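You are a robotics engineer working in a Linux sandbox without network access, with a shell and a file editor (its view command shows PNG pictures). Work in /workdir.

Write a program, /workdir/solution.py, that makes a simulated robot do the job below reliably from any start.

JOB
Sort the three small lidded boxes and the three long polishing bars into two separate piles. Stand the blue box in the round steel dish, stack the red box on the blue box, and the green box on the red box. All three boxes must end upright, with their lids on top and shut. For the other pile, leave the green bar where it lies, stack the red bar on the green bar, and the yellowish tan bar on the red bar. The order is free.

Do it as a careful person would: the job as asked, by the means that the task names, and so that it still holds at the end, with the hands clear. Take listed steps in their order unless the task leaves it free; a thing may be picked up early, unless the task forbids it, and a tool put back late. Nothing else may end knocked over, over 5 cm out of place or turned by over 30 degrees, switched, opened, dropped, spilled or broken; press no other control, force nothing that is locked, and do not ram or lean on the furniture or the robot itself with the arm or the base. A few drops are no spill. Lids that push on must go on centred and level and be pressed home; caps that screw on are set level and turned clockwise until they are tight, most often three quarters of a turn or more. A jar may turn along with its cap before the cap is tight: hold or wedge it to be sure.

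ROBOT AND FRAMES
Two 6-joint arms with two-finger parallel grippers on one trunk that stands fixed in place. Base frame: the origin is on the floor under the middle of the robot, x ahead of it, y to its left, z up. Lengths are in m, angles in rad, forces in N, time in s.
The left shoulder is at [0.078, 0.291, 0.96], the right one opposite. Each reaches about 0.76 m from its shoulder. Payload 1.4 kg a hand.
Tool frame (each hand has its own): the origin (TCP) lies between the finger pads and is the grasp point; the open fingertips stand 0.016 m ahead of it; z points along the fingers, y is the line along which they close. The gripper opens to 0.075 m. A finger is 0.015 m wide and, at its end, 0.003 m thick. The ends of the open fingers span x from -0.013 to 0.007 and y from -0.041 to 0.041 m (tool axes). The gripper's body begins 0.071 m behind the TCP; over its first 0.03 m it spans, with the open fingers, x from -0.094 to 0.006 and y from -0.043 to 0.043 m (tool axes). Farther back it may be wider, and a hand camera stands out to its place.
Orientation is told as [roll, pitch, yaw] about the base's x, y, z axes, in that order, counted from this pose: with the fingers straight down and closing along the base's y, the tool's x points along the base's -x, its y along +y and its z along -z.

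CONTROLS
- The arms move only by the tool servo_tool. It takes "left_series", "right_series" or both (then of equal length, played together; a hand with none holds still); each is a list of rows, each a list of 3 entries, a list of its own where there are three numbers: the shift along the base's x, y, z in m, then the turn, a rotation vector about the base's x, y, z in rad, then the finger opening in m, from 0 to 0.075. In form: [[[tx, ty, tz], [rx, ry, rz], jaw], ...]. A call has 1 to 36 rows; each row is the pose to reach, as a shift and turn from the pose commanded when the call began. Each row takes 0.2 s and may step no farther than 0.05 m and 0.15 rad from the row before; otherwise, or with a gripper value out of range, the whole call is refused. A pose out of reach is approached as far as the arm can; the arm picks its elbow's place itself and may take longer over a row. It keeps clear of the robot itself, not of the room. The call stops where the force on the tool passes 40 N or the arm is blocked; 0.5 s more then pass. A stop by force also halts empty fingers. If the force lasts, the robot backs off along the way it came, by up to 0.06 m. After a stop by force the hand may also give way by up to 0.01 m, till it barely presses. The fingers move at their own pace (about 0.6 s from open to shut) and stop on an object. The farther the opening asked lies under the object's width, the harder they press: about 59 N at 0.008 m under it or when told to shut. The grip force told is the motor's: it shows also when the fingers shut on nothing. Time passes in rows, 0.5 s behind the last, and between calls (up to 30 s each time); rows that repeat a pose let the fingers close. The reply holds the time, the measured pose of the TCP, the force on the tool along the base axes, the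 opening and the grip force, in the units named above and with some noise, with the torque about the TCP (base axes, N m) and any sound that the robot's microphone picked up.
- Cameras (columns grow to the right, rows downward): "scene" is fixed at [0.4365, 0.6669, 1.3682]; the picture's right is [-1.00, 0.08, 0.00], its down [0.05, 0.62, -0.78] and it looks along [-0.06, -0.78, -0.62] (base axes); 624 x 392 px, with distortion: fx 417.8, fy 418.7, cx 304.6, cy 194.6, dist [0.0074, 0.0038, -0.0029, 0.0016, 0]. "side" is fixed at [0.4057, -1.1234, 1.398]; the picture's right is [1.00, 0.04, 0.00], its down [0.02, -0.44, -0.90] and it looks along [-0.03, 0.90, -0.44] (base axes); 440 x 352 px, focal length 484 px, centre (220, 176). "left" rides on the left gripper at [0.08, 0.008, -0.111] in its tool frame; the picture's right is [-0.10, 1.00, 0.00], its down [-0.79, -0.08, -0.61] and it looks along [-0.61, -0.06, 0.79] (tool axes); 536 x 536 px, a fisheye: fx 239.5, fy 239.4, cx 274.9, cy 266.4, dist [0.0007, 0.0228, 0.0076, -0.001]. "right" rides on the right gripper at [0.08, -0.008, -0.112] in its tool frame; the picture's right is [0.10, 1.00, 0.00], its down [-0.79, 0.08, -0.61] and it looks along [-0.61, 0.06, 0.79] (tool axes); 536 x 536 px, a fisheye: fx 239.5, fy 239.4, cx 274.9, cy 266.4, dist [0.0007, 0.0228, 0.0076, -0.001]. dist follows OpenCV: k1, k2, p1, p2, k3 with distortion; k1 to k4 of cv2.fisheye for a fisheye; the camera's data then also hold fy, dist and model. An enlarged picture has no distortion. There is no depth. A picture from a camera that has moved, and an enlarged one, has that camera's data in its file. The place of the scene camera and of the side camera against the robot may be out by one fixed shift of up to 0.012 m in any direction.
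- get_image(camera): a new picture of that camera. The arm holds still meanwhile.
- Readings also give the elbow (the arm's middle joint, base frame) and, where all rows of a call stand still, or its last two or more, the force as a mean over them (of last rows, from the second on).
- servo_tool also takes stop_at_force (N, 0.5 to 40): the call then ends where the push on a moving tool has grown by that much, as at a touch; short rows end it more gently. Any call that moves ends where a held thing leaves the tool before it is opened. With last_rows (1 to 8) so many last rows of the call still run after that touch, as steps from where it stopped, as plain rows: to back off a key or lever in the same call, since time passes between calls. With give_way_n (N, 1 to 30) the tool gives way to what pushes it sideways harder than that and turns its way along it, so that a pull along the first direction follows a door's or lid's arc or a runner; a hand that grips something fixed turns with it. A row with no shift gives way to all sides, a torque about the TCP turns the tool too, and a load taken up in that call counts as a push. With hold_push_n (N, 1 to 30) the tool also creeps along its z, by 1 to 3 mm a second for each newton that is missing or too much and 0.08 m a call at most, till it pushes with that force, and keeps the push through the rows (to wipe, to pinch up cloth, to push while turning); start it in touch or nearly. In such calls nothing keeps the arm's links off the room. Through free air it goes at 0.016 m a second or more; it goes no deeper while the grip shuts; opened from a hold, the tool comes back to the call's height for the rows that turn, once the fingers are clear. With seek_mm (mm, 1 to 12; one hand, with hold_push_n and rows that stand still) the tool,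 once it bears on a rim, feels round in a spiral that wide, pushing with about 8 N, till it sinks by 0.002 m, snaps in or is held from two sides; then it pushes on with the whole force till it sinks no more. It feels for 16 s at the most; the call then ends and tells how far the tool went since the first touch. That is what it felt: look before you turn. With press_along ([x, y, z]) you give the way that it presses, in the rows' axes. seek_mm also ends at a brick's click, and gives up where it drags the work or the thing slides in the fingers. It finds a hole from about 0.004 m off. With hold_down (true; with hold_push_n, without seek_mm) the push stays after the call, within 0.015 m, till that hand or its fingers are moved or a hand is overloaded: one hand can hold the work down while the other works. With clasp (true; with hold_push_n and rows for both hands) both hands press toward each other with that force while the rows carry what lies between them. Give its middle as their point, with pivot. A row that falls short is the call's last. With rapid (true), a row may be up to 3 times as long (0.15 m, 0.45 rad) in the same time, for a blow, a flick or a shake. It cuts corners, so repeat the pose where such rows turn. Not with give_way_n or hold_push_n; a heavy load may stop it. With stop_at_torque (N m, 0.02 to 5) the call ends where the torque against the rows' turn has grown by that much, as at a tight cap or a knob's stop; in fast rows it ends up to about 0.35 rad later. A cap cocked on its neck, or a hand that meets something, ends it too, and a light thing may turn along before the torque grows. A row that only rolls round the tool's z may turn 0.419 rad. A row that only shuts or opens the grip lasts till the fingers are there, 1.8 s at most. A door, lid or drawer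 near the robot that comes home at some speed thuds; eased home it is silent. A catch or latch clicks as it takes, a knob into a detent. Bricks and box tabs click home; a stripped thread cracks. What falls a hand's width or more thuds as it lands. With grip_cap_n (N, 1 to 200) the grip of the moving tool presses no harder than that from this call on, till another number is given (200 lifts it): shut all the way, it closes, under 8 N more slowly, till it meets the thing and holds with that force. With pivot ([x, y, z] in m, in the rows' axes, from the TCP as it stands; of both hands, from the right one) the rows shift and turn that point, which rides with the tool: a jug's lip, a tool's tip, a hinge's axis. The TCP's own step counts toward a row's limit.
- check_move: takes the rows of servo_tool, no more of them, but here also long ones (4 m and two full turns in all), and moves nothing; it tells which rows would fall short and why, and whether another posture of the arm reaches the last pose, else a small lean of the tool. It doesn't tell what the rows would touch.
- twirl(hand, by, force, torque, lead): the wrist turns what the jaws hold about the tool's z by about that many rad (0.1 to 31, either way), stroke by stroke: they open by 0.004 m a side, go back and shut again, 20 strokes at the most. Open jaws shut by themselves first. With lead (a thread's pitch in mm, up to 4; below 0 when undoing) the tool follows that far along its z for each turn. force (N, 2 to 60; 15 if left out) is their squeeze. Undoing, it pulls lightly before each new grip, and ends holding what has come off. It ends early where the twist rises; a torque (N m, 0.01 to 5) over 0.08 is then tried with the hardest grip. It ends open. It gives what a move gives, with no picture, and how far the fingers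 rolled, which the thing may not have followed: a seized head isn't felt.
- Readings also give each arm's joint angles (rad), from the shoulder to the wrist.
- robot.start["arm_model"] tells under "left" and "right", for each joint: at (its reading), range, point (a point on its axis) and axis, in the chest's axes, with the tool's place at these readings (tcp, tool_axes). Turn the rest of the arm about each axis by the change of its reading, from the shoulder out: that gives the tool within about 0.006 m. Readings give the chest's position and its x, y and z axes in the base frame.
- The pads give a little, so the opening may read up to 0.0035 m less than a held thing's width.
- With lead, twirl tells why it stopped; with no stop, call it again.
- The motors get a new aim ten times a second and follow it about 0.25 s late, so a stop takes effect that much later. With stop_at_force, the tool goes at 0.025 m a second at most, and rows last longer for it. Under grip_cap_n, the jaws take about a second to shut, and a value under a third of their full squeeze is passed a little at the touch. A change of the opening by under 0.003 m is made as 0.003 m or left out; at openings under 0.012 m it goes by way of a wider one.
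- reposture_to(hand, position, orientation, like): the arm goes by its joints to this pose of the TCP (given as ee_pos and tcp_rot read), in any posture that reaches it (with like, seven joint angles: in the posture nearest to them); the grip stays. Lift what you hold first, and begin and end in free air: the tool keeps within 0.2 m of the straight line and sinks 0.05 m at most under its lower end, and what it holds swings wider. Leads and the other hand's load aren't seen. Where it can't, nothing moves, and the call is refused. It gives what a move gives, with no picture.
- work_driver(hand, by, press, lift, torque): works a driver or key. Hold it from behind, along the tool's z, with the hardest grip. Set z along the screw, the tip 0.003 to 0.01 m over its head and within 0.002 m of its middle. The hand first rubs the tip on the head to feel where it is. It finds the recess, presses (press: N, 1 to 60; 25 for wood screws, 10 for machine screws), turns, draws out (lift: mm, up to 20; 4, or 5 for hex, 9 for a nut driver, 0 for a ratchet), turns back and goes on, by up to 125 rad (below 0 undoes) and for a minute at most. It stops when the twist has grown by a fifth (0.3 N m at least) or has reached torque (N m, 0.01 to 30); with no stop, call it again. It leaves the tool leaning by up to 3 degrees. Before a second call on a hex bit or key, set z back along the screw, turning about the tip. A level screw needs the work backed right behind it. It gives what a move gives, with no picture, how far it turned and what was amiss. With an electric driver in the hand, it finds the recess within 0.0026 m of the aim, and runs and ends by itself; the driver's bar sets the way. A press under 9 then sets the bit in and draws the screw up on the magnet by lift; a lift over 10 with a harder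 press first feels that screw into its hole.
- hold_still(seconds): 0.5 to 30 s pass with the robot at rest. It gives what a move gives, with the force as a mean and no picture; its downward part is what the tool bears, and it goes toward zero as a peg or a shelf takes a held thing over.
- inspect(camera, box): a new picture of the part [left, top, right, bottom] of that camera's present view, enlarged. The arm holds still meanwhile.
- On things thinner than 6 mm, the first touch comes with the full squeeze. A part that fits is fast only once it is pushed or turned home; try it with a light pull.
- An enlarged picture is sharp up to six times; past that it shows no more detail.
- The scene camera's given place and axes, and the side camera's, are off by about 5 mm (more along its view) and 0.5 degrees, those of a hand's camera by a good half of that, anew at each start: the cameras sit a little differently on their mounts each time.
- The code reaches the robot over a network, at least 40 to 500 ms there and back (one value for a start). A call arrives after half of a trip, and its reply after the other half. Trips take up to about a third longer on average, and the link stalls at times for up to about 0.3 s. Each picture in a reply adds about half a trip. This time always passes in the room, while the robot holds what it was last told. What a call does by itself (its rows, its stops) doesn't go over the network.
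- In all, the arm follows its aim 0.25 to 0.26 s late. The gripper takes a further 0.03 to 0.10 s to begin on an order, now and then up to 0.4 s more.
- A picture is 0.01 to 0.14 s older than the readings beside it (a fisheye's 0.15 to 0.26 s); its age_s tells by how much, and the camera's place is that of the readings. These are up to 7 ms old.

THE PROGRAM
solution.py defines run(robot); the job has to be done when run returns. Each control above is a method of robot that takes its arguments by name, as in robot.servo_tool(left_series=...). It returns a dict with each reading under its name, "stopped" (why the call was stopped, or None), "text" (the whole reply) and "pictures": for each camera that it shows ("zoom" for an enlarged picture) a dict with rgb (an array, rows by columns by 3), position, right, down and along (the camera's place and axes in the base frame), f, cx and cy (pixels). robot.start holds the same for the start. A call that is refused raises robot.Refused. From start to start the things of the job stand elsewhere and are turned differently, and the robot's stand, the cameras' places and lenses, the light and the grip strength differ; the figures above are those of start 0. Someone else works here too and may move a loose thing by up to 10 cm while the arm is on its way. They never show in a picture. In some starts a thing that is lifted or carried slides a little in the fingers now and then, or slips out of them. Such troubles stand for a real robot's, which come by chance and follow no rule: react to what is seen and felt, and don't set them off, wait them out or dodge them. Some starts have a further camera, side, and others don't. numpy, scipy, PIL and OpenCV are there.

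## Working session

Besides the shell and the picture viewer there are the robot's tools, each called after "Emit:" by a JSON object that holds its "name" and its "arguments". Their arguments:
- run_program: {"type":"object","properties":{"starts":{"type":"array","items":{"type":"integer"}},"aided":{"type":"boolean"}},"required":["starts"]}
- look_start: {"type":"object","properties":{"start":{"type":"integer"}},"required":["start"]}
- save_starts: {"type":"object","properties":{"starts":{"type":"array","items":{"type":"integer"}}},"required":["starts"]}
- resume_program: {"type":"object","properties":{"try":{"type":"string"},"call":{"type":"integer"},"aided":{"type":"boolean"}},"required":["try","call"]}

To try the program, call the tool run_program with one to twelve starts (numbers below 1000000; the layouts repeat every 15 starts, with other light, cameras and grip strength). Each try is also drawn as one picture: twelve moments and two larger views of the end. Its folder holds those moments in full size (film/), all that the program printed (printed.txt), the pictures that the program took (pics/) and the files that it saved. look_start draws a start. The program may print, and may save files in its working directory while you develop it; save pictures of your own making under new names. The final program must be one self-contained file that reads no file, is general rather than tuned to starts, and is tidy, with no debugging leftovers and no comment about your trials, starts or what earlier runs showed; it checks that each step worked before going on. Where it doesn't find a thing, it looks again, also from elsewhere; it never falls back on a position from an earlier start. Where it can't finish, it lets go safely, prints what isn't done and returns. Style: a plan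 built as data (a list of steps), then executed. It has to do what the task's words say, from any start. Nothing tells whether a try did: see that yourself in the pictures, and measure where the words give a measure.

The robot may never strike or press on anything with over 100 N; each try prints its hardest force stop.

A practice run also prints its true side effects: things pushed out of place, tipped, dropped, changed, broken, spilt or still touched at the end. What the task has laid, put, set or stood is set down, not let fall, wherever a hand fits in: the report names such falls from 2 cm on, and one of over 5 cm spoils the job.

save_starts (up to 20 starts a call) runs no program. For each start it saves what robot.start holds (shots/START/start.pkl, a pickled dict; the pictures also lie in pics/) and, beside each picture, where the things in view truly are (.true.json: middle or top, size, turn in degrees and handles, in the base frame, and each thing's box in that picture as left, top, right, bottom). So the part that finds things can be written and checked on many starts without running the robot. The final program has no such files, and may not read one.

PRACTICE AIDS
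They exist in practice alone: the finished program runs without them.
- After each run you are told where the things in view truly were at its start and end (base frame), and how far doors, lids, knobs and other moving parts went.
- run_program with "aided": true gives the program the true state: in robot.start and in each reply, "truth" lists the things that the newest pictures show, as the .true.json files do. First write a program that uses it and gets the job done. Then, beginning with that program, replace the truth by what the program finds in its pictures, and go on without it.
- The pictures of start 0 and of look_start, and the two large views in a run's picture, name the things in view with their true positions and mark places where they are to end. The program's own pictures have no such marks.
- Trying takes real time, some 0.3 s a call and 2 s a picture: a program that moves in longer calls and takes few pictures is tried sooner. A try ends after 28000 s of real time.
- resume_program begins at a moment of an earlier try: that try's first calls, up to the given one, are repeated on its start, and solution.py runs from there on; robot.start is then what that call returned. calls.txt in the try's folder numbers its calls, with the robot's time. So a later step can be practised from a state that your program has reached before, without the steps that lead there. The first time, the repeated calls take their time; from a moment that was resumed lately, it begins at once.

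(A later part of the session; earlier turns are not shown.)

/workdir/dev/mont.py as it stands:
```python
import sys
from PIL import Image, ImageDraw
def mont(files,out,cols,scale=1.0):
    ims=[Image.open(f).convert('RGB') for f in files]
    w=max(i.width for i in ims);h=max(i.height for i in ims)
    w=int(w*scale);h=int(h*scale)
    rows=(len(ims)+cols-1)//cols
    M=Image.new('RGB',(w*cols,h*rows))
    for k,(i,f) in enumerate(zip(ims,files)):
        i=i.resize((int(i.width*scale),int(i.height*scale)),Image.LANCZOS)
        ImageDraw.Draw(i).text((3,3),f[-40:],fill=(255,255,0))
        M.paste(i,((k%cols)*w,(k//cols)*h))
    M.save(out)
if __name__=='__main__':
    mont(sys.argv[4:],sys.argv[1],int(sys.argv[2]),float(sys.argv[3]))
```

View /tmp/m124.png

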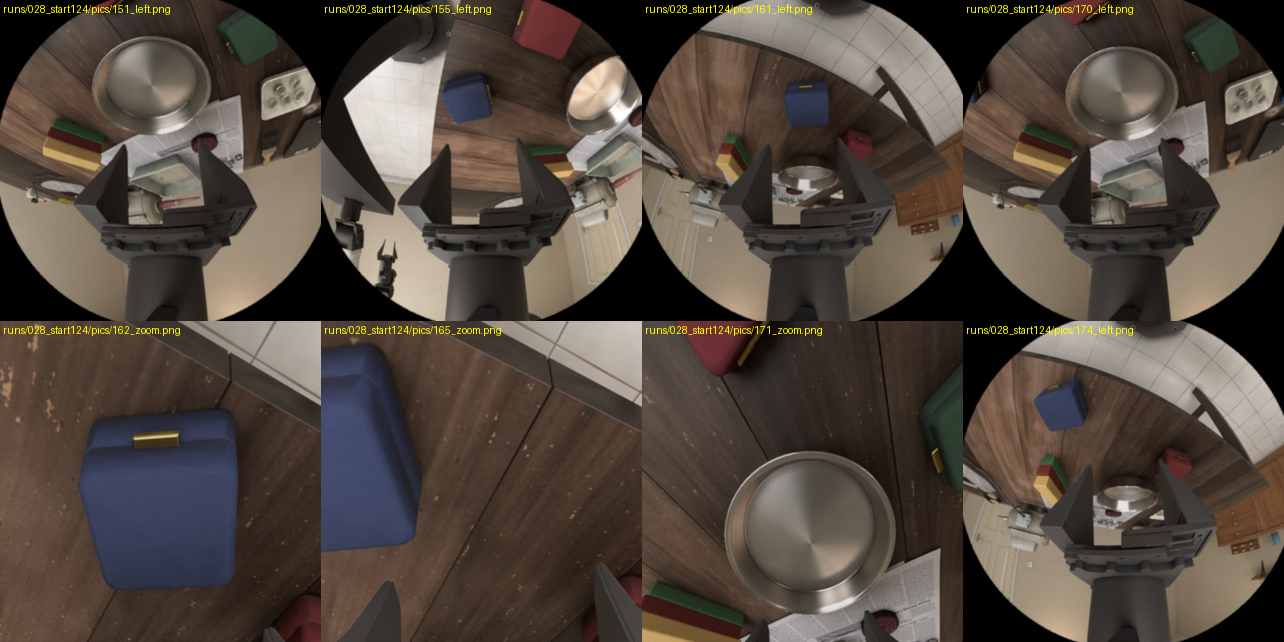

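Emit:
{"name": "run_program", "arguments": {"starts": [2137,5408,11799,30020,47711,90137,123453,250009,404045,612346,777777,999898], "aided": false}}

```text
start 2137: the program ran to its end; ended at 349 s after 199 calls; force stops 0; side effects: none; picture: runs/029_start2137/film.png
truly, at the start (base frame, m): ring box middle [0.296, 0.013, 0.77], turned -96.0 degrees; steel parts dish middle [0.473, 0.057, 0.781], turned -89.0 degrees; ring box middle [0.336, 0.184, 0.77], turned 127.0 degrees; blue ring box lid middle [0.296, 0.013, 0.791], turned to -0.0 degrees (shut 0.0, open 95.0); ring box middle [0.379, 0.268, 0.77], turned 84.0 degrees; red ring box lid middle [0.336, 0.184, 0.791], turned to -0.0 degrees (shut 0.0, open 95.0); red rouge bar middle [0.354, -0.118, 0.772], turned 110.0 degrees; green compound bar middle [0.475, -0.12, 0.772], turned -29.0 degrees; new tan compound bar middle [0.424, -0.235, 0.772], turned -81.0 degrees; green ring box lid middle [0.379, 0.268, 0.791], turned to -0.0 degrees (shut 0.0, open 95.0); mid-size patterned cast silver ring middle [0.57, 0.278, 0.77], turned 174.0 degrees; small cast silver signet ring middle [0.566, 0.316, 0.768], turned -119.0 degrees; casting dish middle [0.585, 0.3, 0.769], turned 94.0 degrees; small narrow plain cast silver ring middle [0.604, 0.268, 0.768], turned -27.0 degrees; mid-size cast silver signet ring middle [0.603, 0.301, 0.769], turned 40.0 degrees; large wide plain cast silver ring middle [0.598, 0.333, 0.769], turned 107.0 degrees
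truly, at the end (base frame, m): ring box middle [0.472, 0.056, 0.784], turned -15.0 degrees; steel parts dish middle [0.473, 0.057, 0.781], turned -89.0 degrees; ring box middle [0.472, 0.055, 0.821], turned -15.0 degrees; blue ring box lid middle [0.472, 0.056, 0.805], turned to -0.0 degrees (shut 0.0, open 95.0); ring box middle [0.47, 0.053, 0.858], turned 75.0 degrees; red ring box lid middle [0.472, 0.055, 0.842], turned to -0.0 degrees (shut 0.0, open 95.0); red rouge bar middle [0.476, -0.12, 0.796], turned 151.0 degrees; green compound bar middle [0.475, -0.12, 0.772], turned -29.0 degrees; new tan compound bar middle [0.477, -0.117, 0.82], turned -30.0 degrees
truly, parts that move: blue ring box lid turns from 0 (shut) to 95 (open) degrees: -0 at the start, -0 to -0 on the way, -0 at the end; red ring box lid turns from 0 (shut) to 95 (open) degrees: -0 at the start, -0 to -0 on the way, -0 at the end; green ring box lid turns from 0 (shut) to 95 (open) degrees: -0 at the start, -0 to -0 on the way, -0 at the end; sanding spindle turns from 0 (shut) to 360 (open) degrees: 0 at the start, 0 to 0 on the way, 0 at the end

start 5408: the program ran to its end; ended at 360 s after 232 calls; force stops 0; side effects: none; picture: runs/029_start5408/film.png
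truly, at the start (base frame, m): ring box middle [0.401, -0.015, 0.77], turned 67.0 degrees; steel parts dish middle [0.582, 0.019, 0.781], turned -3.0 degrees; ring box middle [0.456, 0.153, 0.77], turned -23.0 degrees; blue ring box lid middle [0.401, -0.015, 0.791], turned to -0.0 degrees (shut 0.0, open 95.0); ring box middle [0.507, 0.316, 0.77], turned -53.0 degrees; red ring box lid middle [0.456, 0.153, 0.791], turned to -0.0 degrees (shut 0.0, open 95.0); red rouge bar middle [0.43, -0.1, 0.772], turned 90.0 degrees; green compound bar middle [0.554, -0.21, 0.772], turned 31.0 degrees; new tan compound bar middle [0.407, -0.192, 0.772], turned -68.0 degrees; green ring box lid middle [0.507, 0.316, 0.791], turned to -0.0 degrees (shut 0.0, open 95.0); mid-size patterned cast silver ring middle [0.67, 0.278, 0.77], turned 174.0 degrees; small cast silver signet ring middle [0.666, 0.316, 0.768], turned -119.0 degrees; casting dish middle [0.685, 0.3, 0.769], turned 94.0 degrees; small narrow plain cast silver ring middle [0.704, 0.268, 0.768], turned -27.0 degrees; mid-size cast silver signet ring middle [0.703, 0.301, 0.769], turned 40.0 degrees; large wide plain cast silver ring middle [0.698, 0.333, 0.769], turned 107.0 degrees
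truly, at the end (base frame, m): ring box middle [0.582, 0.018, 0.784], turned 78.0 degrees; steel parts dish middle [0.582, 0.019, 0.781], turned -3.0 degrees; ring box middle [0.589, 0.016, 0.821], turned -103.0 degrees; blue ring box lid middle [0.583, 0.018, 0.805], turned to -0.0 degrees (shut 0.0, open 95.0); ring box middle [0.592, 0.014, 0.858], turned -104.0 degrees; red ring box lid middle [0.589, 0.016, 0.842], turned to -0.0 degrees (shut 0.0, open 95.0); red rouge bar middle [0.554, -0.21, 0.796], turned 31.0 degrees; green compound bar middle [0.554, -0.21, 0.772], turned 31.0 degrees; new tan compound bar middle [0.556, -0.214, 0.82], turned -148.0 degrees
truly, parts that move: blue ring box lid turns from 0 (shut) to 95 (open) degrees: -0 at the start, -0 to 0.4 on the way, -0 at the end; red ring box lid turns from 0 (shut) to 95 (open) degrees: -0 at the start, -0 to -0 on the way, -0 at the end; green ring box lid turns from 0 (shut) to 95 (open) degrees: -0 at the start, -0 to 0.1 on the way, -0 at the end; sanding spindle turns from 0 (shut) to 360 (open) degrees: 0 at the start, 0 to 0 on the way, 0 at the end

start 11799: the program ran to its end; ended at 421 s after 212 calls; force stops 0; side effects: none; picture: runs/029_start11799/film.png
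truly, at the start (base frame, m): ring box middle [0.297, -0.115, 0.77], turned -86.0 degrees; steel parts dish middle [0.48, -0.01, 0.781], turned 90.0 degrees; ring box middle [0.353, 0.029, 0.77], turned 90.0 degrees; blue ring box lid middle [0.297, -0.115, 0.791], turned to -0.0 degrees (shut 0.0, open 95.0); ring box middle [0.411, 0.218, 0.77], turned -140.0 degrees; red ring box lid middle [0.353, 0.029, 0.791], turned to -0.0 degrees (shut 0.0, open 95.0); red rouge bar middle [0.296, -0.225, 0.772], turned 150.0 degrees; green compound bar middle [0.48, -0.216, 0.772], turned -110.0 degrees; new tan compound bar middle [0.307, -0.383, 0.772], turned 55.0 degrees; green ring box lid middle [0.411, 0.218, 0.791], turned to -0.0 degrees (shut 0.0, open 95.0); mid-size patterned cast silver ring middle [0.57, 0.228, 0.77], turned 174.0 degrees; small cast silver signet ring middle [0.566, 0.266, 0.768], turned -119.0 degrees; small narrow plain cast silver ring middle [0.604, 0.218, 0.768], turned -27.0 degrees; casting dish middle [0.585, 0.25, 0.769], turned 94.0 degrees; red polishing mop middle [0.665, 0.056, 0.769], turned 90.0 degrees; motor cord middle [0.591, -0.512, 0.782]
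truly, at the end (base frame, m): ring box middle [0.485, -0.01, 0.784], turned 60.0 degrees; steel parts dish middle [0.48, -0.01, 0.781], turned 90.0 degrees; ring box middle [0.484, -0.009, 0.821], turned 150.0 degrees; blue ring box lid middle [0.485, -0.011, 0.805], turned to -0.0 degrees (shut 0.0, open 95.0); ring box middle [0.483, -0.009, 0.858], turned -120.0 degrees; red ring box lid middle [0.485, -0.009, 0.842], turned to -0.0 degrees (shut 0.0, open 95.0); red rouge bar middle [0.478, -0.218, 0.796], turned 69.0 degrees; green compound bar middle [0.48, -0.216, 0.772], turned -110.0 degrees; new tan compound bar middle [0.478, -0.22, 0.82], turned 68.0 degrees
truly, parts that move: blue ring box lid turns from 0 (shut) to 95 (open) degrees: -0 at the start, -0 to 0.1 on the way, -0 at the end; red ring box lid turns from 0 (shut) to 95 (open) degrees: -0 at the start, -0 to -0 on the way, -0 at the end; green ring box lid turns from 0 (shut) to 95 (open) degrees: -0 at the start, -0 to -0 on the way, -0 at the end; sanding spindle turns from 0 (shut) to 360 (open) degrees: 0 at the start, 0 to 0 on the way, 0 at the end

start 30020: the program ran to its end; ended at 306 s after 192 calls; force stops 0; side effects: none; picture: runs/029_start30020/film.png
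truly, at the start (base frame, m): ring box middle [0.379, 0.008, 0.77], turned -111.0 degrees; steel parts dish middle [0.559, 0.042, 0.781], turned -90.0 degrees; ring box middle [0.416, 0.13, 0.77], turned -48.0 degrees; blue ring box lid middle [0.379, 0.008, 0.791], turned to -0.0 degrees (shut 0.0, open 95.0); ring box middle [0.558, 0.195, 0.77], turned 19.0 degrees; red ring box lid middle [0.416, 0.13, 0.791], turned to -0.0 degrees (shut 0.0, open 95.0); red rouge bar middle [0.421, -0.121, 0.772], turned -51.0 degrees; green compound bar middle [0.55, -0.194, 0.772], turned 102.0 degrees; new tan compound bar middle [0.422, -0.297, 0.772], turned 31.0 degrees; green ring box lid middle [0.558, 0.195, 0.791], turned to -0.0 degrees (shut 0.0, open 95.0); mid-size patterned cast silver ring middle [0.67, 0.278, 0.77], turned 174.0 degrees; small cast silver signet ring middle [0.666, 0.316, 0.768], turned -119.0 degrees; casting dish middle [0.685, 0.3, 0.769], turned 94.0 degrees; small narrow plain cast silver ring middle [0.704, 0.268, 0.768], turned -27.0 degrees; mid-size cast silver signet ring middle [0.703, 0.301, 0.769], turned 40.0 degrees; large wide plain cast silver ring middle [0.698, 0.333, 0.769], turned 107.0 degrees
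truly, at the end (base frame, m): ring box middle [0.56, 0.041, 0.784], turned -91.0 degrees; steel parts dish middle [0.559, 0.042, 0.781], turned -90.0 degrees; ring box middle [0.563, 0.041, 0.821], turned -92.0 degrees; blue ring box lid middle [0.56, 0.041, 0.805], turned to -0.0 degrees (shut 0.0, open 95.0); ring box middle [0.567, 0.04, 0.858], turned 88.0 degrees; red ring box lid middle [0.562, 0.041, 0.842], turned to -0.0 degrees (shut 0.0, open 95.0); red rouge bar middle [0.55, -0.195, 0.796], turned -78.0 degrees; green compound bar middle [0.55, -0.194, 0.772], turned 102.0 degrees; new tan compound bar middle [0.551, -0.197, 0.82], turned 101.0 degrees
truly, parts that move: blue ring box lid turns from 0 (shut) to 95 (open) degrees: -0 at the start, -0 to -0 on the way, -0 at the end; red ring box lid turns from 0 (shut) to 95 (open) degrees: -0 at the start, -0 to -0 on the way, -0 at the end; green ring box lid turns from 0 (shut) to 95 (open) degrees: -0 at the start, -0 to -0 on the way, -0 at the end; sanding spindle turns from 0 (shut) to 360 (open) degrees: 0 at the start, 0 to 0 on the way, 0 at the end

start 47711: the program ran to its end; ended at 405 s after 202 calls; force stops 0; side effects: none; picture: runs/029_start47711/film.png
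truly, at the start (base frame, m): ring box middle [0.356, -0.039, 0.77], turned -126.0 degrees; steel parts dish middle [0.52, 0.002, 0.781], turned -174.0 degrees; ring box middle [0.377, 0.046, 0.77], turned -72.0 degrees; blue ring box lid middle [0.356, -0.039, 0.791], turned to -0.0 degrees (shut 0.0, open 95.0); ring box middle [0.415, 0.25, 0.77], turned -43.0 degrees; red ring box lid middle [0.377, 0.046, 0.791], turned to -0.0 degrees (shut 0.0, open 95.0); red rouge bar middle [0.405, -0.153, 0.772], turned 95.0 degrees; green compound bar middle [0.495, -0.245, 0.772], turned -167.0 degrees; new tan compound bar middle [0.402, -0.243, 0.772], turned -158.0 degrees; green ring box lid middle [0.415, 0.25, 0.791], turned to -0.0 degrees (shut 0.0, open 95.0)
truly, at the end (base frame, m): ring box middle [0.522, 0.002, 0.784], turned -136.0 degrees; steel parts dish middle [0.52, 0.002, 0.781], turned -173.0 degrees; ring box middle [0.525, 0.004, 0.821], turned -47.0 degrees; blue ring box lid middle [0.522, 0.002, 0.805], turned to -0.0 degrees (shut 0.0, open 95.0); ring box middle [0.526, 0.005, 0.858], turned -137.0 degrees; red ring box lid middle [0.524, 0.004, 0.842], turned to -0.0 degrees (shut 0.0, open 95.0); red rouge bar middle [0.496, -0.244, 0.796], turned -166.0 degrees; green compound bar middle [0.495, -0.245, 0.772], turned -167.0 degrees; new tan compound bar middle [0.493, -0.241, 0.82], turned -166.0 degrees
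truly, parts that move: blue ring box lid turns from 0 (shut) to 95 (open) degrees: -0 at the start, -0 to -0 on the way, -0 at the end; red ring box lid turns from 0 (shut) to 95 (open) degrees: -0 at the start, -0 to -0 on the way, -0 at the end; green ring box lid turns from 0 (shut) to 95 (open) degrees: -0 at the start, -0 to -0 on the way, -0 at the end; sanding spindle turns from 0 (shut) to 360 (open) degrees: 0 at the start, 0 to 0 on the way, 0 at the end

start 90137: the program ran to its end; ended at 351 s after 209 calls; force stops 0; side effects: none; picture: runs/029_start90137/film.png
truly, at the start (base frame, m): ring box middle [0.353, -0.036, 0.77], turned 162.0 degrees; steel parts dish middle [0.53, 0.04, 0.781], turned 90.0 degrees; ring box middle [0.409, 0.093, 0.77], turned 162.0 degrees; blue ring box lid middle [0.353, -0.036, 0.791], turned to -0.0 degrees (shut 0.0, open 95.0); ring box middle [0.525, 0.289, 0.77], turned 178.0 degrees; red ring box lid middle [0.409, 0.093, 0.791], turned to -0.0 degrees (shut 0.0, open 95.0); red rouge bar middle [0.384, -0.229, 0.772], turned 25.0 degrees; green compound bar middle [0.509, -0.168, 0.772], turned 117.0 degrees; new tan compound bar middle [0.473, -0.282, 0.772], turned 163.0 degrees; green ring box lid middle [0.525, 0.289, 0.791], turned to -0.0 degrees (shut 0.0, open 95.0); mid-size patterned cast silver ring middle [0.62, 0.278, 0.77], turned 174.0 degrees; small cast silver signet ring middle [0.616, 0.316, 0.768], turned -119.0 degrees; small narrow plain cast silver ring middle [0.654, 0.268, 0.768], turned -27.0 degrees; casting dish middle [0.635, 0.3, 0.769], turned 94.0 degrees; red polishing mop middle [0.715, 0.106, 0.769], turned 90.0 degrees; mid-size cast silver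 signet ring middle [0.653, 0.301, 0.769], turned 40.0 degrees
truly, at the end (base frame, m): ring box middle [0.528, 0.04, 0.784], turned 119.0 degrees; steel parts dish middle [0.53, 0.04, 0.781], turned 90.0 degrees; ring box middle [0.533, 0.035, 0.821], turned -153.0 degrees; blue ring box lid middle [0.528, 0.04, 0.805], turned to -0.0 degrees (shut 0.0, open 95.0); ring box middle [0.535, 0.035, 0.858], turned -153.0 degrees; red ring box lid middle [0.533, 0.035, 0.842], turned to -0.0 degrees (shut 0.0, open 95.0); red rouge bar middle [0.507, -0.169, 0.796], turned 117.0 degrees; green compound bar middle [0.509, -0.168, 0.772], turned 117.0 degrees; new tan compound bar middle [0.504, -0.17, 0.82], turned 116.0 degrees
truly, parts that move: blue ring box lid turns from 0 (shut) to 95 (open) degrees: -0 at the start, -0 to -0 on the way, -0 at the end; red ring box lid turns from 0 (shut) to 95 (open) degrees: -0 at the start, -0 to -0 on the way, -0 at the end; green ring box lid turns from 0 (shut) to 95 (open) degrees: -0 at the start, -0 to -0 on the way, -0 at the end; sanding spindle turns from 0 (shut) to 360 (open) degrees: 0 at the start, 0 to 0 on the way, 0 at the end; table drawer slides from 0 (shut) to 330 (open) mm: 92 at the start, 92 to 92 on the way, 92 at the end

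start 123453: the program ran to its end; ended at 357 s after 223 calls; force stops 0; side effects: none; picture: runs/029_start123453/film.png
truly, at the start (base frame, m): ring box middle [0.351, -0.023, 0.77], turned -112.0 degrees; steel parts dish middle [0.525, 0.04, 0.781], turned -95.0 degrees; ring box middle [0.392, 0.164, 0.77], turned 86.0 degrees; blue ring box lid middle [0.351, -0.023, 0.791], turned to -0.0 degrees (shut 0.0, open 95.0); ring box middle [0.445, 0.251, 0.77], turned -109.0 degrees; red ring box lid middle [0.392, 0.164, 0.791], turned to -0.0 degrees (shut 0.0, open 95.0); red rouge bar middle [0.354, -0.12, 0.772], turned 100.0 degrees; green compound bar middle [0.505, -0.142, 0.772], turned 63.0 degrees; new tan compound bar middle [0.461, -0.314, 0.772], turned -31.0 degrees; green ring box lid middle [0.445, 0.251, 0.791], turned to -0.0 degrees (shut 0.0, open 95.0); mid-size patterned cast silver ring middle [0.62, 0.278, 0.77], turned 174.0 degrees; small cast silver signet ring middle [0.616, 0.316, 0.768], turned -119.0 degrees; casting dish middle [0.635, 0.3, 0.769], turned 94.0 degrees; small narrow plain cast silver ring middle [0.654, 0.268, 0.768], turned -27.0 degrees
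truly, at the end (base frame, m): ring box middle [0.523, 0.042, 0.784], turned -154.0 degrees; steel parts dish middle [0.525, 0.04, 0.781], turned -95.0 degrees; ring box middle [0.527, 0.041, 0.821], turned 25.0 degrees; blue ring box lid middle [0.523, 0.042, 0.805], turned to -0.0 degrees (shut 0.0, open 95.0); ring box middle [0.53, 0.041, 0.858], turned -155.0 degrees; red ring box lid middle [0.528, 0.041, 0.842], turned to -0.0 degrees (shut 0.0, open 95.0); red rouge bar middle [0.504, -0.142, 0.796], turned 62.0 degrees; green compound bar middle [0.505, -0.142, 0.772], turned 63.0 degrees; new tan compound bar middle [0.506, -0.145, 0.82], turned -118.0 degrees
truly, parts that move: blue ring box lid turns from 0 (shut) to 95 (open) degrees: -0 at the start, -0 to -0 on the way, -0 at the end; red ring box lid turns from 0 (shut) to 95 (open) degrees: -0 at the start, -0 to 0.1 on the way, -0 at the end; green ring box lid turns from 0 (shut) to 95 (open) degrees: -0 at the start, -0 to 0.1 on the way, -0 at the end; sanding spindle turns from 0 (shut) to 360 (open) degrees: 0 at the start, 0 to 0 on the way, 0 at the end
Stacking the blue box: lost sight of the blue box.

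start 250009: the program ran to its end; ended at 319 s after 217 calls; force stops 0; side effects: none; picture: runs/029_start250009/film.png
truly, at the start (base frame, m): ring box middle [0.343, 0.034, 0.77], turned -59.0 degrees; steel parts dish middle [0.53, 0.125, 0.781], turned -3.0 degrees; ring box middle [0.391, 0.153, 0.77], turned -82.0 degrees; blue ring box lid middle [0.343, 0.034, 0.791], turned to -0.0 degrees (shut 0.0, open 95.0); ring box middle [0.508, 0.266, 0.77], turned 18.0 degrees; red ring box lid middle [0.391, 0.153, 0.791], turned to -0.0 degrees (shut 0.0, open 95.0); red rouge bar middle [0.38, -0.05, 0.772], turned 90.0 degrees; green compound bar middle [0.538, -0.053, 0.772], turned -67.0 degrees; new tan compound bar middle [0.355, -0.115, 0.772], turned 111.0 degrees; green ring box lid middle [0.508, 0.266, 0.791], turned to -0.0 degrees (shut 0.0, open 95.0); mid-size patterned cast silver ring middle [0.62, 0.328, 0.77], turned 174.0 degrees; casting dish middle [0.635, 0.35, 0.769], turned 94.0 degrees; small narrow plain cast silver ring middle [0.654, 0.318, 0.768], turned -27.0 degrees; mid-size cast silver signet ring middle [0.653, 0.351, 0.769], turned 40.0 degrees
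truly, at the end (base frame, m): ring box middle [0.529, 0.126, 0.784], turned -92.0 degrees; steel parts dish middle [0.53, 0.125, 0.781], turned -3.0 degrees; ring box middle [0.531, 0.126, 0.821], turned -93.0 degrees; blue ring box lid middle [0.529, 0.126, 0.805], turned to -0.0 degrees (shut 0.0, open 95.0); ring box middle [0.532, 0.125, 0.858], turned 87.0 degrees; red ring box lid middle [0.531, 0.126, 0.842], turned to -0.0 degrees (shut 0.0, open 95.0); red rouge bar middle [0.537, -0.054, 0.796], turned 113.0 degrees; green compound bar middle [0.538, -0.053, 0.772], turned -67.0 degrees; new tan compound bar middle [0.539, -0.053, 0.82], turned 113.0 degrees
truly, parts that move: blue ring box lid turns from 0 (shut) to 95 (open) degrees: -0 at the start, -0 to -0 on the way, -0 at the end; red ring box lid turns from 0 (shut) to 95 (open) degrees: -0 at the start, -0 to -0 on the way, -0 at the end; green ring box lid turns from 0 (shut) to 95 (open) degrees: -0 at the start, -0 to -0 on the way, -0 at the end; outlet switch turns from -12 (shut) to 12 (open) degrees: 12 at the start, 12 to 12 on the way, 12 at the end; sanding spindle turns from 0 (shut) to 360 (open) degrees: 0 at the start, 0 to 0 on the way, 0 at the end

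start 404045: the program ran to its end; ended at 356 s after 197 calls; force stops 0; side effects: none; picture: runs/029_start404045/film.png
truly, at the start (base frame, m): ring box middle [0.379, 0.008, 0.77], turned -111.0 degrees; steel parts dish middle [0.559, 0.042, 0.781], turned -90.0 degrees; ring box middle [0.416, 0.13, 0.77], turned -48.0 degrees; blue ring box lid middle [0.379, 0.008, 0.791], turned to -0.0 degrees (shut 0.0, open 95.0); ring box middle [0.558, 0.195, 0.77], turned 19.0 degrees; red ring box lid middle [0.416, 0.13, 0.791], turned to -0.0 degrees (shut 0.0, open 95.0); red rouge bar middle [0.421, -0.121, 0.772], turned -51.0 degrees; green compound bar middle [0.55, -0.194, 0.772], turned 102.0 degrees; new tan compound bar middle [0.422, -0.297, 0.772], turned 31.0 degrees; green ring box lid middle [0.558, 0.195, 0.791], turned to -0.0 degrees (shut 0.0, open 95.0); mid-size patterned cast silver ring middle [0.67, 0.278, 0.77], turned 174.0 degrees; small cast silver signet ring middle [0.666, 0.316, 0.768], turned -119.0 degrees; casting dish middle [0.685, 0.3, 0.769], turned 94.0 degrees; small narrow plain cast silver ring middle [0.704, 0.268, 0.768], turned -27.0 degrees; mid-size cast silver signet ring middle [0.703, 0.301, 0.769], turned 40.0 degrees; large wide plain cast silver ring middle [0.698, 0.333, 0.769], turned 107.0 degrees
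truly, at the end (base frame, m): ring box middle [0.556, 0.041, 0.784], turned -107.0 degrees; steel parts dish middle [0.559, 0.042, 0.781], turned -90.0 degrees; ring box middle [0.56, 0.04, 0.821], turned -107.0 degrees; blue ring box lid middle [0.556, 0.041, 0.805], turned to -0.0 degrees (shut 0.0, open 95.0); ring box middle [0.561, 0.038, 0.858], turned 73.0 degrees; red ring box lid middle [0.56, 0.041, 0.842], turned to -0.0 degrees (shut 0.0, open 95.0); red rouge bar middle [0.549, -0.195, 0.796], turned -79.0 degrees; green compound bar middle [0.55, -0.194, 0.772], turned 102.0 degrees; new tan compound bar middle [0.545, -0.196, 0.82], turned 100.0 degrees
truly, parts that move: blue ring box lid turns from 0 (shut) to 95 (open) degrees: -0 at the start, -0 to -0 on the way, -0 at the end; red ring box lid turns from 0 (shut) to 95 (open) degrees: -0 at the start, -0 to -0 on the way, -0 at the end; green ring box lid turns from 0 (shut) to 95 (open) degrees: -0 at the start, -0 to -0 on the way, -0 at the end; sanding spindle turns from 0 (shut) to 360 (open) degrees: 0 at the start, 0 to 0 on the way, 0 at the end

start 612346: the program ran to its end; ended at 360 s after 208 calls; force stops 0; side effects: none; picture: runs/029_start612346/film.png
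truly, at the start (base frame, m): ring box middle [0.347, 0.046, 0.77], turned -124.0 degrees; steel parts dish middle [0.53, 0.09, 0.781], turned 90.0 degrees; ring box middle [0.369, 0.145, 0.77], turned 57.0 degrees; blue ring box lid middle [0.347, 0.046, 0.791], turned to -0.0 degrees (shut 0.0, open 95.0); ring box middle [0.42, 0.311, 0.77], turned -26.0 degrees; red ring box lid middle [0.369, 0.145, 0.791], turned to -0.0 degrees (shut 0.0, open 95.0); red rouge bar middle [0.374, -0.135, 0.772], turned -70.0 degrees; green compound bar middle [0.513, -0.043, 0.772], turned -79.0 degrees; new tan compound bar middle [0.519, -0.127, 0.772], turned -79.0 degrees; green ring box lid middle [0.42, 0.311, 0.791], turned to -0.0 degrees (shut 0.0, open 95.0); mid-size patterned cast silver ring middle [0.62, 0.328, 0.77], turned 174.0 degrees; small cast silver signet ring middle [0.616, 0.366, 0.768], turned -119.0 degrees; casting dish middle [0.635, 0.35, 0.769], turned 94.0 degrees; small narrow plain cast silver ring middle [0.654, 0.318, 0.768], turned -27.0 degrees; mid-size cast silver signet ring middle [0.653, 0.351, 0.769], turned 40.0 degrees; large wide plain cast silver ring middle [0.648, 0.383, 0.769], turned 107.0 degrees
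truly, at the end (base frame, m): ring box middle [0.53, 0.092, 0.784], turned -135.0 degrees; steel parts dish middle [0.53, 0.09, 0.781], turned 90.0 degrees; ring box middle [0.53, 0.092, 0.821], turned 46.0 degrees; blue ring box lid middle [0.53, 0.092, 0.805], turned to -0.0 degrees (shut 0.0, open 95.0); ring box middle [0.529, 0.093, 0.858], turned -134.0 degrees; red ring box lid middle [0.531, 0.092, 0.842], turned to -0.0 degrees (shut 0.0, open 95.0); red rouge bar middle [0.51, -0.043, 0.796], turned -78.0 degrees; green compound bar middle [0.513, -0.043, 0.772], turned -79.0 degrees; new tan compound bar middle [0.511, -0.042, 0.82], turned -78.0 degrees
truly, parts that move: blue ring box lid turns from 0 (shut) to 95 (open) degrees: -0 at the start, -0 to 0.1 on the way, -0 at the end; red ring box lid turns from 0 (shut) to 95 (open) degrees: -0 at the start, -0 to -0 on the way, -0 at the end; green ring box lid turns from 0 (shut) to 95 (open) degrees: -0 at the start, -0 to -0 on the way, -0 at the end; outlet switch turns from -12 (shut) to 12 (open) degrees: 12 at the start, 12 to 12 on the way, 12 at the end; sanding spindle turns from 0 (shut) to 360 (open) degrees: 0 at the start, 0 to 0 on the way, 0 at the end; table drawer slides from 0 (shut) to 330 (open) mm: 92 at the start, 92 to 92 on the way, 92 at the end

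start 777777: the program ran to its end; ended at 402 s after 235 calls; force stops 0; side effects: none; picture: runs/029_start777777/film.png
truly, at the start (base frame, m): ring box middle [0.407, 0.002, 0.77], turned -164.0 degrees; steel parts dish middle [0.58, 0.04, 0.781], turned 90.0 degrees; ring box middle [0.438, 0.087, 0.77], turned 145.0 degrees; blue ring box lid middle [0.407, 0.002, 0.791], turned to -0.0 degrees (shut 0.0, open 95.0); ring box middle [0.482, 0.314, 0.77], turned 54.0 degrees; red ring box lid middle [0.438, 0.087, 0.791], turned to -0.0 degrees (shut 0.0, open 95.0); red rouge bar middle [0.423, -0.11, 0.772], turned -67.0 degrees; green compound bar middle [0.555, -0.112, 0.772], turned -95.0 degrees; new tan compound bar middle [0.466, -0.308, 0.772], turned -73.0 degrees; green ring box lid middle [0.482, 0.314, 0.791], turned to -0.0 degrees (shut 0.0, open 95.0)
truly, at the end (base frame, m): ring box middle [0.579, 0.039, 0.784], turned 134.0 degrees; steel parts dish middle [0.58, 0.04, 0.781], turned 90.0 degrees; ring box middle [0.582, 0.039, 0.821], turned 44.0 degrees; blue ring box lid middle [0.579, 0.039, 0.805], turned to -0.0 degrees (shut 0.0, open 95.0); ring box middle [0.583, 0.038, 0.858], turned 43.0 degrees; red ring box lid middle [0.582, 0.039, 0.842], turned to -0.0 degrees (shut 0.0, open 95.0); red rouge bar middle [0.553, -0.112, 0.796], turned -96.0 degrees; green compound bar middle [0.555, -0.112, 0.772], turned -95.0 degrees; new tan compound bar middle [0.555, -0.115, 0.82], turned -96.0 degrees
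truly, parts that move: blue ring box lid turns from 0 (shut) to 95 (open) degrees: -0 at the start, -0 to -0 on the way, -0 at the end; red ring box lid turns from 0 (shut) to 95 (open) degrees: -0 at the start, -0 to -0 on the way, -0 at the end; green ring box lid turns from 0 (shut) to 95 (open) degrees: -0 at the start, -0 to -0 on the way, -0 at the end; sanding spindle turns from 0 (shut) to 360 (open) degrees: 0 at the start, 0 to 0 on the way, 0 at the end
Stacking the green box: lost sight of the green box.

start 999898: the program ran to its end; ended at 364 s after 193 calls; force stops 0; side effects: none; picture: runs/029_start999898/film.png
truly, at the start (base frame, m): ring box middle [0.298, -0.04, 0.77], turned -145.0 degrees; steel parts dish middle [0.48, -0.01, 0.781], turned 90.0 degrees; ring box middle [0.321, 0.14, 0.77], turned -80.0 degrees; blue ring box lid middle [0.298, -0.04, 0.791], turned to -0.0 degrees (shut 0.0, open 95.0); ring box middle [0.396, 0.226, 0.77], turned -133.0 degrees; red ring box lid middle [0.321, 0.14, 0.791], turned to -0.0 degrees (shut 0.0, open 95.0); red rouge bar middle [0.356, -0.148, 0.772], turned 1.0 degrees; green compound bar middle [0.478, -0.22, 0.772], turned -112.0 degrees; new tan compound bar middle [0.399, -0.358, 0.772], turned -132.0 degrees; green ring box lid middle [0.396, 0.226, 0.791], turned to -0.0 degrees (shut 0.0, open 95.0); mid-size patterned cast silver ring middle [0.57, 0.228, 0.77], turned 174.0 degrees; small cast silver signet ring middle [0.566, 0.266, 0.768], turned -119.0 degrees; casting dish middle [0.585, 0.25, 0.769], turned 94.0 degrees; small narrow plain cast silver ring middle [0.604, 0.218, 0.768], turned -27.0 degrees
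truly, at the end (base frame, m): ring box middle [0.48, -0.011, 0.784], turned 90.0 degrees; steel parts dish middle [0.48, -0.01, 0.781], turned 90.0 degrees; ring box middle [0.479, -0.011, 0.821], turned -93.0 degrees; blue ring box lid middle [0.48, -0.011, 0.805], turned to -0.0 degrees (shut 0.0, open 95.0); ring box middle [0.48, -0.012, 0.858], turned -94.0 degrees; red ring box lid middle [0.479, -0.011, 0.842], turned to -0.0 degrees (shut 0.0, open 95.0); red rouge bar middle [0.477, -0.22, 0.796], turned -112.0 degrees; green compound bar middle [0.478, -0.22, 0.772], turned -112.0 degrees; new tan compound bar middle [0.474, -0.22, 0.82], turned -112.0 degrees
truly, parts that move: blue ring box lid turns from 0 (shut) to 95 (open) degrees: -0 at the start, -0 to -0 on the way, -0 at the end; red ring box lid turns from 0 (shut) to 95 (open) degrees: -0 at the start, -0 to -0 on the way, -0 at the end; green ring box lid turns from 0 (shut) to 95 (open) degrees: -0 at the start, -0 to -0 on the way, -0 at the end; sanding spindle turns from 0 (shut) to 360 (open) degrees: 0 at the start, 0 to 0 on the way, 0 at the end
```

```bash
cd /workdir && cmp solution.py runs/029_start5408/solution.py && cmp solution.py runs/028_start124/solution.py && echo same && cp solution.py dev/final_029.py && P=runs/029_start5408/pics && python dev/mont.py /tmp/e.png 3 0.8 $(ls $P/*_zoom.png | tail -5) $(ls runs/029_start5408/film/11_*.png) && cat runs/028_start*/printed.txt runs/029_start*/printed.txt | sort | uniq -c
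```

```text
same
      5 Stacking the blue box: lost sight of the blue box.
      1 Stacking the green box: lost sight of the green box.
      3 Stacking the red box: lost sight of the red box.
```

View /tmp/e.png

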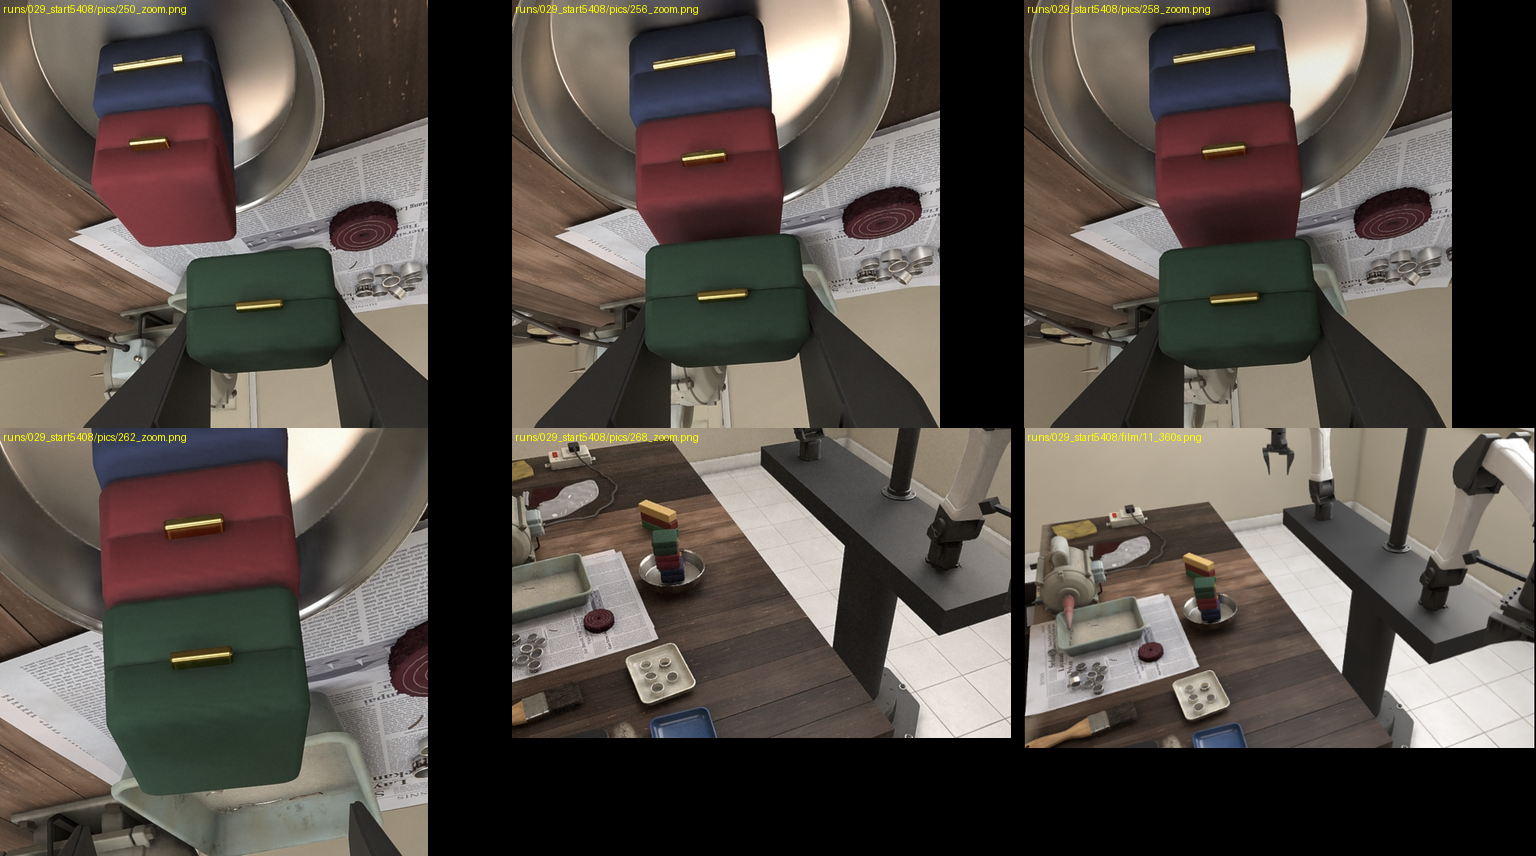

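```bash
cd /workdir && sed -n 1,90p solution.py && echo ... && sed -n 1160,1396p solution.py
```

```text
"""Builds two piles: the three lidded boxes in the steel dish, and the three polishing bars on the green one.

The things are first found by their colours in a fixed camera's picture. A hand then measures each from close by, by
fitting its outline to a picture, which also shows how far the hand truly is from its readings. What is carried is
watched on the way, lowered until it bears, and looked at again before the next step begins.

Poses are 4 x 4 matrices in the base frame unless told otherwise; lengths are in m and angles in rad.
"""
import itertools
from dataclasses import dataclass, field, replace

import cv2
import numpy as np
from scipy.spatial.transform import Rotation

PLAN = [
    {"stack": "red bar", "on": "green bar"},
    {"stack": "tan bar", "on": "red bar"},
    {"stack": "blue box", "on": "dish"},
    {"stack": "red box", "on": "blue box"},
    {"stack": "green box", "on": "red box"},
]
TRIES = 8                                  # for each step

BENCH_Z = 0.76
WORK_AREA = (0.18, 0.74, -0.54, 0.52)      # least and greatest x and y of the bench within reach


# ---------------------------------------------------------------- geometry

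UP = np.array([0.0, 0.0, 1.0])


def unit(vectors):
    return vectors / np.linalg.norm(vectors, axis=-1, keepdims=True)


def ramp(value, low, high):
    """Rises from 0 at low to 1 at high."""
    return np.clip((value - low) / (high - low), 0.0, 1.0)


def wrapped(angle, period=2 * np.pi):
    return (angle + period / 2) % period - period / 2


def turn(vector):
    return Rotation.from_rotvec(vector).as_matrix()


def turn_of(matrix):
    return Rotation.from_matrix(matrix).as_rotvec()


def pose(position=(0, 0, 0), rotation=np.eye(3)):
    matrix = np.eye(4)
    matrix[:3, :3], matrix[:3, 3] = rotation, position
    return matrix


def apply(matrix, points):
    return points @ matrix[:3, :3].T + matrix[:3, 3]


def apply_each(poses, points):
    return np.einsum("nij,pj->npi", poses[:, :3, :3], points) + poses[:, None, :3, 3]


def raised(matrix, height):
    return pose(height * UP) @ matrix


def yaw_of(matrix):
    return np.arctan2(matrix[1, 0], matrix[0, 0])


def levelled(matrix):
    """The pose with its tilt taken out."""
    return pose(matrix[:3, 3], turn(yaw_of(turn(np.cross(matrix[:3, 2], UP)) @ matrix[:3, :3]) * UP))


def difference(a, b):
    """The shift and the turn that lead from pose a to pose b."""
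    return b[:3, 3] - a[:3, 3], turn_of(b[:3, :3] @ a[:3, :3].T)


def mismatch(a, b):
    """The distance and the angle between two poses."""
    return tuple(np.linalg.norm(part) for part in difference(a, b))

...
            aim = raised(self.arm.tool, -0.004)
        raise Trouble("the hand met nothing where it went down")

    def draw_back(self, height):
        """Raises the hand, half way between straight up and backward along its fingers."""
        way = UP - self.arm.tool[:3, 2]
        self.go(pose(height * way / way[2]) @ self.arm.tool, tolerance=0.02)

    # ---- taking

    def choose(self, thing, support):
        """The best grasp, allowing for what it takes to turn the hand or to change arms."""
        def effort(grasp):
            twist = mismatch(grasp.arm.tool, thing.pose @ grasp.hold)[1]
            return grasp.cost + (0.1 * twist if grasp.arm is self.arm else 0.4)

        options = grasps(self.arms, thing, support, self.standing)
        if not options:
            raise Trouble(f"no hand can take the {thing.name} to the {support.name}")
        return min(options, key=effort)

    def approach(self, thing, support):
        """Brings a hand over a thing, until the grasp that it came for is still the best after a close look."""
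        def lookout():
            return grasp.arm.within_reach(raised(thing.pose @ grasp.hold, LOOKOUT))

        grasp = self.choose(thing, support)
        for _ in range(4):
            self.use(grasp.arm)
            self.arm.opening = grasp.opening
            self.travel(lookout())
            self.find_here(thing)
            grasp = self.choose(thing, support)
            if grasp.arm is self.arm and agree(self.arm.tool, lookout(), 0.05, 0.5):
                return grasp
        raise Trouble(f"found no steady way to take the {thing.name}")

    def take(self, thing, support):
        """Picks a thing up in such a way that it can be set on this support."""
        grasp = self.approach(thing, support)
        arm, hover = self.arm, thing.shape.height + 0.007
        arm.opening = grasp.opening
        self.go(arm.within_reach(raised(thing.pose @ grasp.hold, hover + 0.02)), 0.015, 0.02)
        slack = (0.005, 0.005, 0.005, 0.02, 0.02, 0.05)
        self.close_in(thing, lambda: raised(thing.pose @ grasp.hold, hover), slack)
        self.close_in(thing, lambda: thing.pose @ grasp.hold, slack)
        hold = np.linalg.inv(thing.pose) @ arm.tool
        self.load = Load(thing, hold, hold, arm.tool, thing.on)
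        thing.on, thing.centred, thing.fell = None, False, False
        arm.set_opening(thing.shape.width - GRIP)
        self.require_grip()
        self.go(raised(arm.tool, 0.02), 0.006, 0.02)
        self.watch_load()

    # ---- setting down

    def aim(self, support):
        """The pose in which the load, as it is now held, is to stand on the support."""
        thing = self.load.thing
        place, cost = best_goal(self.arm, self.load.hold, thing.shape.width + PLAY, thing, support, self.standing)
        if not np.isfinite(cost):
            raise Trouble(f"the {thing.name} cannot be set on the {support.name} as it is held")
        return place

    def carry_to(self, support):
        """Brings the load to where the support shows past it. Returns its pose to be, in the support's frame."""
        arm, rim = self.arm, support.shape.rim
        for _ in range(3):
            before = support.pose
            relative = np.linalg.inv(before) @ self.aim(support)
            lookout = raised(before @ relative @ self.load.hold, rim + 0.038)
            if support.shape is not DISH:
                aside = lookout[:3, 1] * np.sign((arm.tool - lookout)[:3, 3] @ lookout[:3, 1])
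                lookout = pose(0.045 * aside) @ lookout
            self.travel(arm.within_reach(lookout))
            self.find_here(support)
            if not support.in_place:
                raise Trouble(f"the {support.name} has been moved")
            reached = arm.margin([raised(support.pose @ relative @ self.load.hold, rim + 0.012)]) > 0
            if reached and agree(before, support.pose, 0.014, 0.15):
                break
        return relative

    def set_down(self, support):
        """Stands the load on the middle of a thing, and checks that it stays there."""
        def goal(height):
            return raised(support.pose @ relative @ load.hold, height)

        load, thing, rim = self.load, self.load.thing, support.shape.rim
        relative = self.carry_to(support)
        self.go(self.arm.within_reach(goal(rim + 0.03)), 0.012, 0.02)
        self.close_in(support, lambda: goal(rim + 0.012), (0.003, 0.003, 0.001, 0.005, 0.005, 0.02))
        self.lower(goal(0))
        thing.pose, thing.on = support.pose @ relative, support
        self.let_go()
        if thing.shape is BOX and thing.slid:
            self.press_lid(thing, goal(0))
        if not self.measure(thing, thing.pose):
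            self.find_here(thing)

    def set_aside(self, spot):
        """Stands the load on a free spot of the bench."""
        self.travel(self.arm.within_reach(raised(self.aim(spot) @ self.load.hold, 0.04)))
        self.watch_load()
        self.load.thing.pose = self.aim(spot)
        end = self.load.thing.pose @ self.load.hold
        self.go(raised(end, 0.02), tolerance=0.003)
        self.lower(end)
        self.let_go()

    def let_go(self, play=PLAY):
        self.arm.set_opening(self.load.thing.shape.width + play)
        self.load = None
        self.draw_back(0.065)

    def press_lid(self, box, held_at):
        """Presses lightly on the lid of a box that was let go at this pose of the hand."""
        end = raised(held_at, box.shape.seat - TIP_GAP)
        self.arm.set_opening(0.02)
        self.go(self.arm.within_reach(raised(end, 0.018)), tolerance=0.003)
        self.lower(raised(end, -0.003))
        self.draw_back(0.035)
        self.arm.set_opening(WIDEST)
        box.slid = False

    # ---- when something goes wrong

    def attempt(self, title, action, *arguments):
        """Does something, and tells whether it went well."""
        try:
            action(*arguments)
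        except (Trouble, self.robot.Refused, ValueError, cv2.error) as trouble:
            print(f"{title}: {trouble}.")
            return False
        return True

    def put_back(self):
        """Sets the load down where it was taken from, however it hangs in the fingers."""
        load = self.load
        if apart(self.arm.tool, load.taken_at) > 0.01:
            self.travel(self.arm.within_reach(raised(load.taken_at, 0.06)), watch=False)
            self.go(raised(load.taken_at, 0.05), tolerance=0.003)
        require_free(self.arm.move(raised(load.taken_at, 0.002), 0.004))
        load.thing.on = load.taken_from
        self.let_go(0.02)

    def leave_here(self):
        """Leaves the load, lowered or fallen, on what is below the hand; everything is then to be measured anew."""
        thing, place = self.load.thing, self.load_pose
        thing.on = self.base_of(thing, place)
        thing.put(place)
        thing.doubtful, thing.slid, thing.fell = True, True, not self.gripping
        for other in self.things.values():
            other.measured = False
        if self.gripping:
            self.attempt("Lowering it", self.lower, raised(self.arm.tool, min(thing.level + 0.01 - place[2, 3], 0)))
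        self.let_go()

    def free_hand(self):
        if self.gripping:
            self.attempt("Putting it back", self.put_back)
        if self.load:
            self.leave_here()

    # ---- the steps

    def get_ready(self):
        """Parks both arms, and finds out there how each camera sits on its hand."""
        self.use(None)
        for arm in self.arms:
            self.use(arm)
            for swing in (0.3, 0.6, 0.0):
                if arm.find_camera():
                    break
                self.go(arm.parking(swing), 0.02, 0.01)

    def stack(self, thing, support):
        """Stands a thing on its support, by way of the bench if no one grasp does well for both ends."""
        if thing.pose is None or support.pose is None:
            self.survey()
        for one in (thing, support):
            if one.pose is None:
                raise Trouble(f"the {one.name} is nowhere to be seen")
        if thing.doubtful:
            self.visit(thing)
        if not support.measured and not self.bears(support):
            self.visit(support)
        if thing.in_place or not support.in_place:
            return
        if least_cost(self.arms, thing, support, self.standing) > REGRASP_COST:
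            if not thing.measured:
                self.visit(thing)
            spot = way_round(self.arms, thing, support, self.standing, self.first_places + [thing.pose])
            if spot:
                self.take(thing, spot)
                self.set_aside(spot)
        self.take(thing, support)
        self.set_down(support)

    def check_piles(self):
        """Looks for the top of each pile with a fixed camera, and from close by where that leaves a doubt."""
        view = next(self.overviews())
        for thing in self.standing:
            if thing.centred and not self.bears(thing):
                found = sight(view, thing, around(thing.pose, 0.05))
                if not any(seen.score > 0.5 and apart(seen.fitted, thing.pose) < 0.03 for seen in found):
                    self.visit(thing)


@dataclass
class Step:
    thing: Thing
    support: Thing
    tries: int = 0

    @property
    def due(self):
        return self.support.in_place and not self.thing.in_place and self.tries < TRIES


def run(robot):
    """Works through the plan, always at the first of the due steps that have been tried least."""
    job = Job(robot)
    steps = [Step(job.things[step["stack"]], job.things[step["on"]]) for step in PLAN]
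    job.attempt("Getting ready", job.get_ready)
    while due := [step for step in steps if step.due]:
        step = min(due, key=lambda step: step.tries)
        step.tries += 1
        if not job.attempt(f"Stacking the {step.thing.name}", job.stack, step.thing, step.support):
            job.attempt("Freeing the hand", job.free_hand)
            step.thing.measured = step.support.measured = False
        if not any(step.due for step in steps):
            job.attempt("Checking the piles", job.check_piles)
    job.attempt("Parking", job.use, None)
    for step in steps:
        if not step.thing.in_place:
            print(f"Not done: the {step.thing.name} is not known to stand well on the {step.support.name}.")
```

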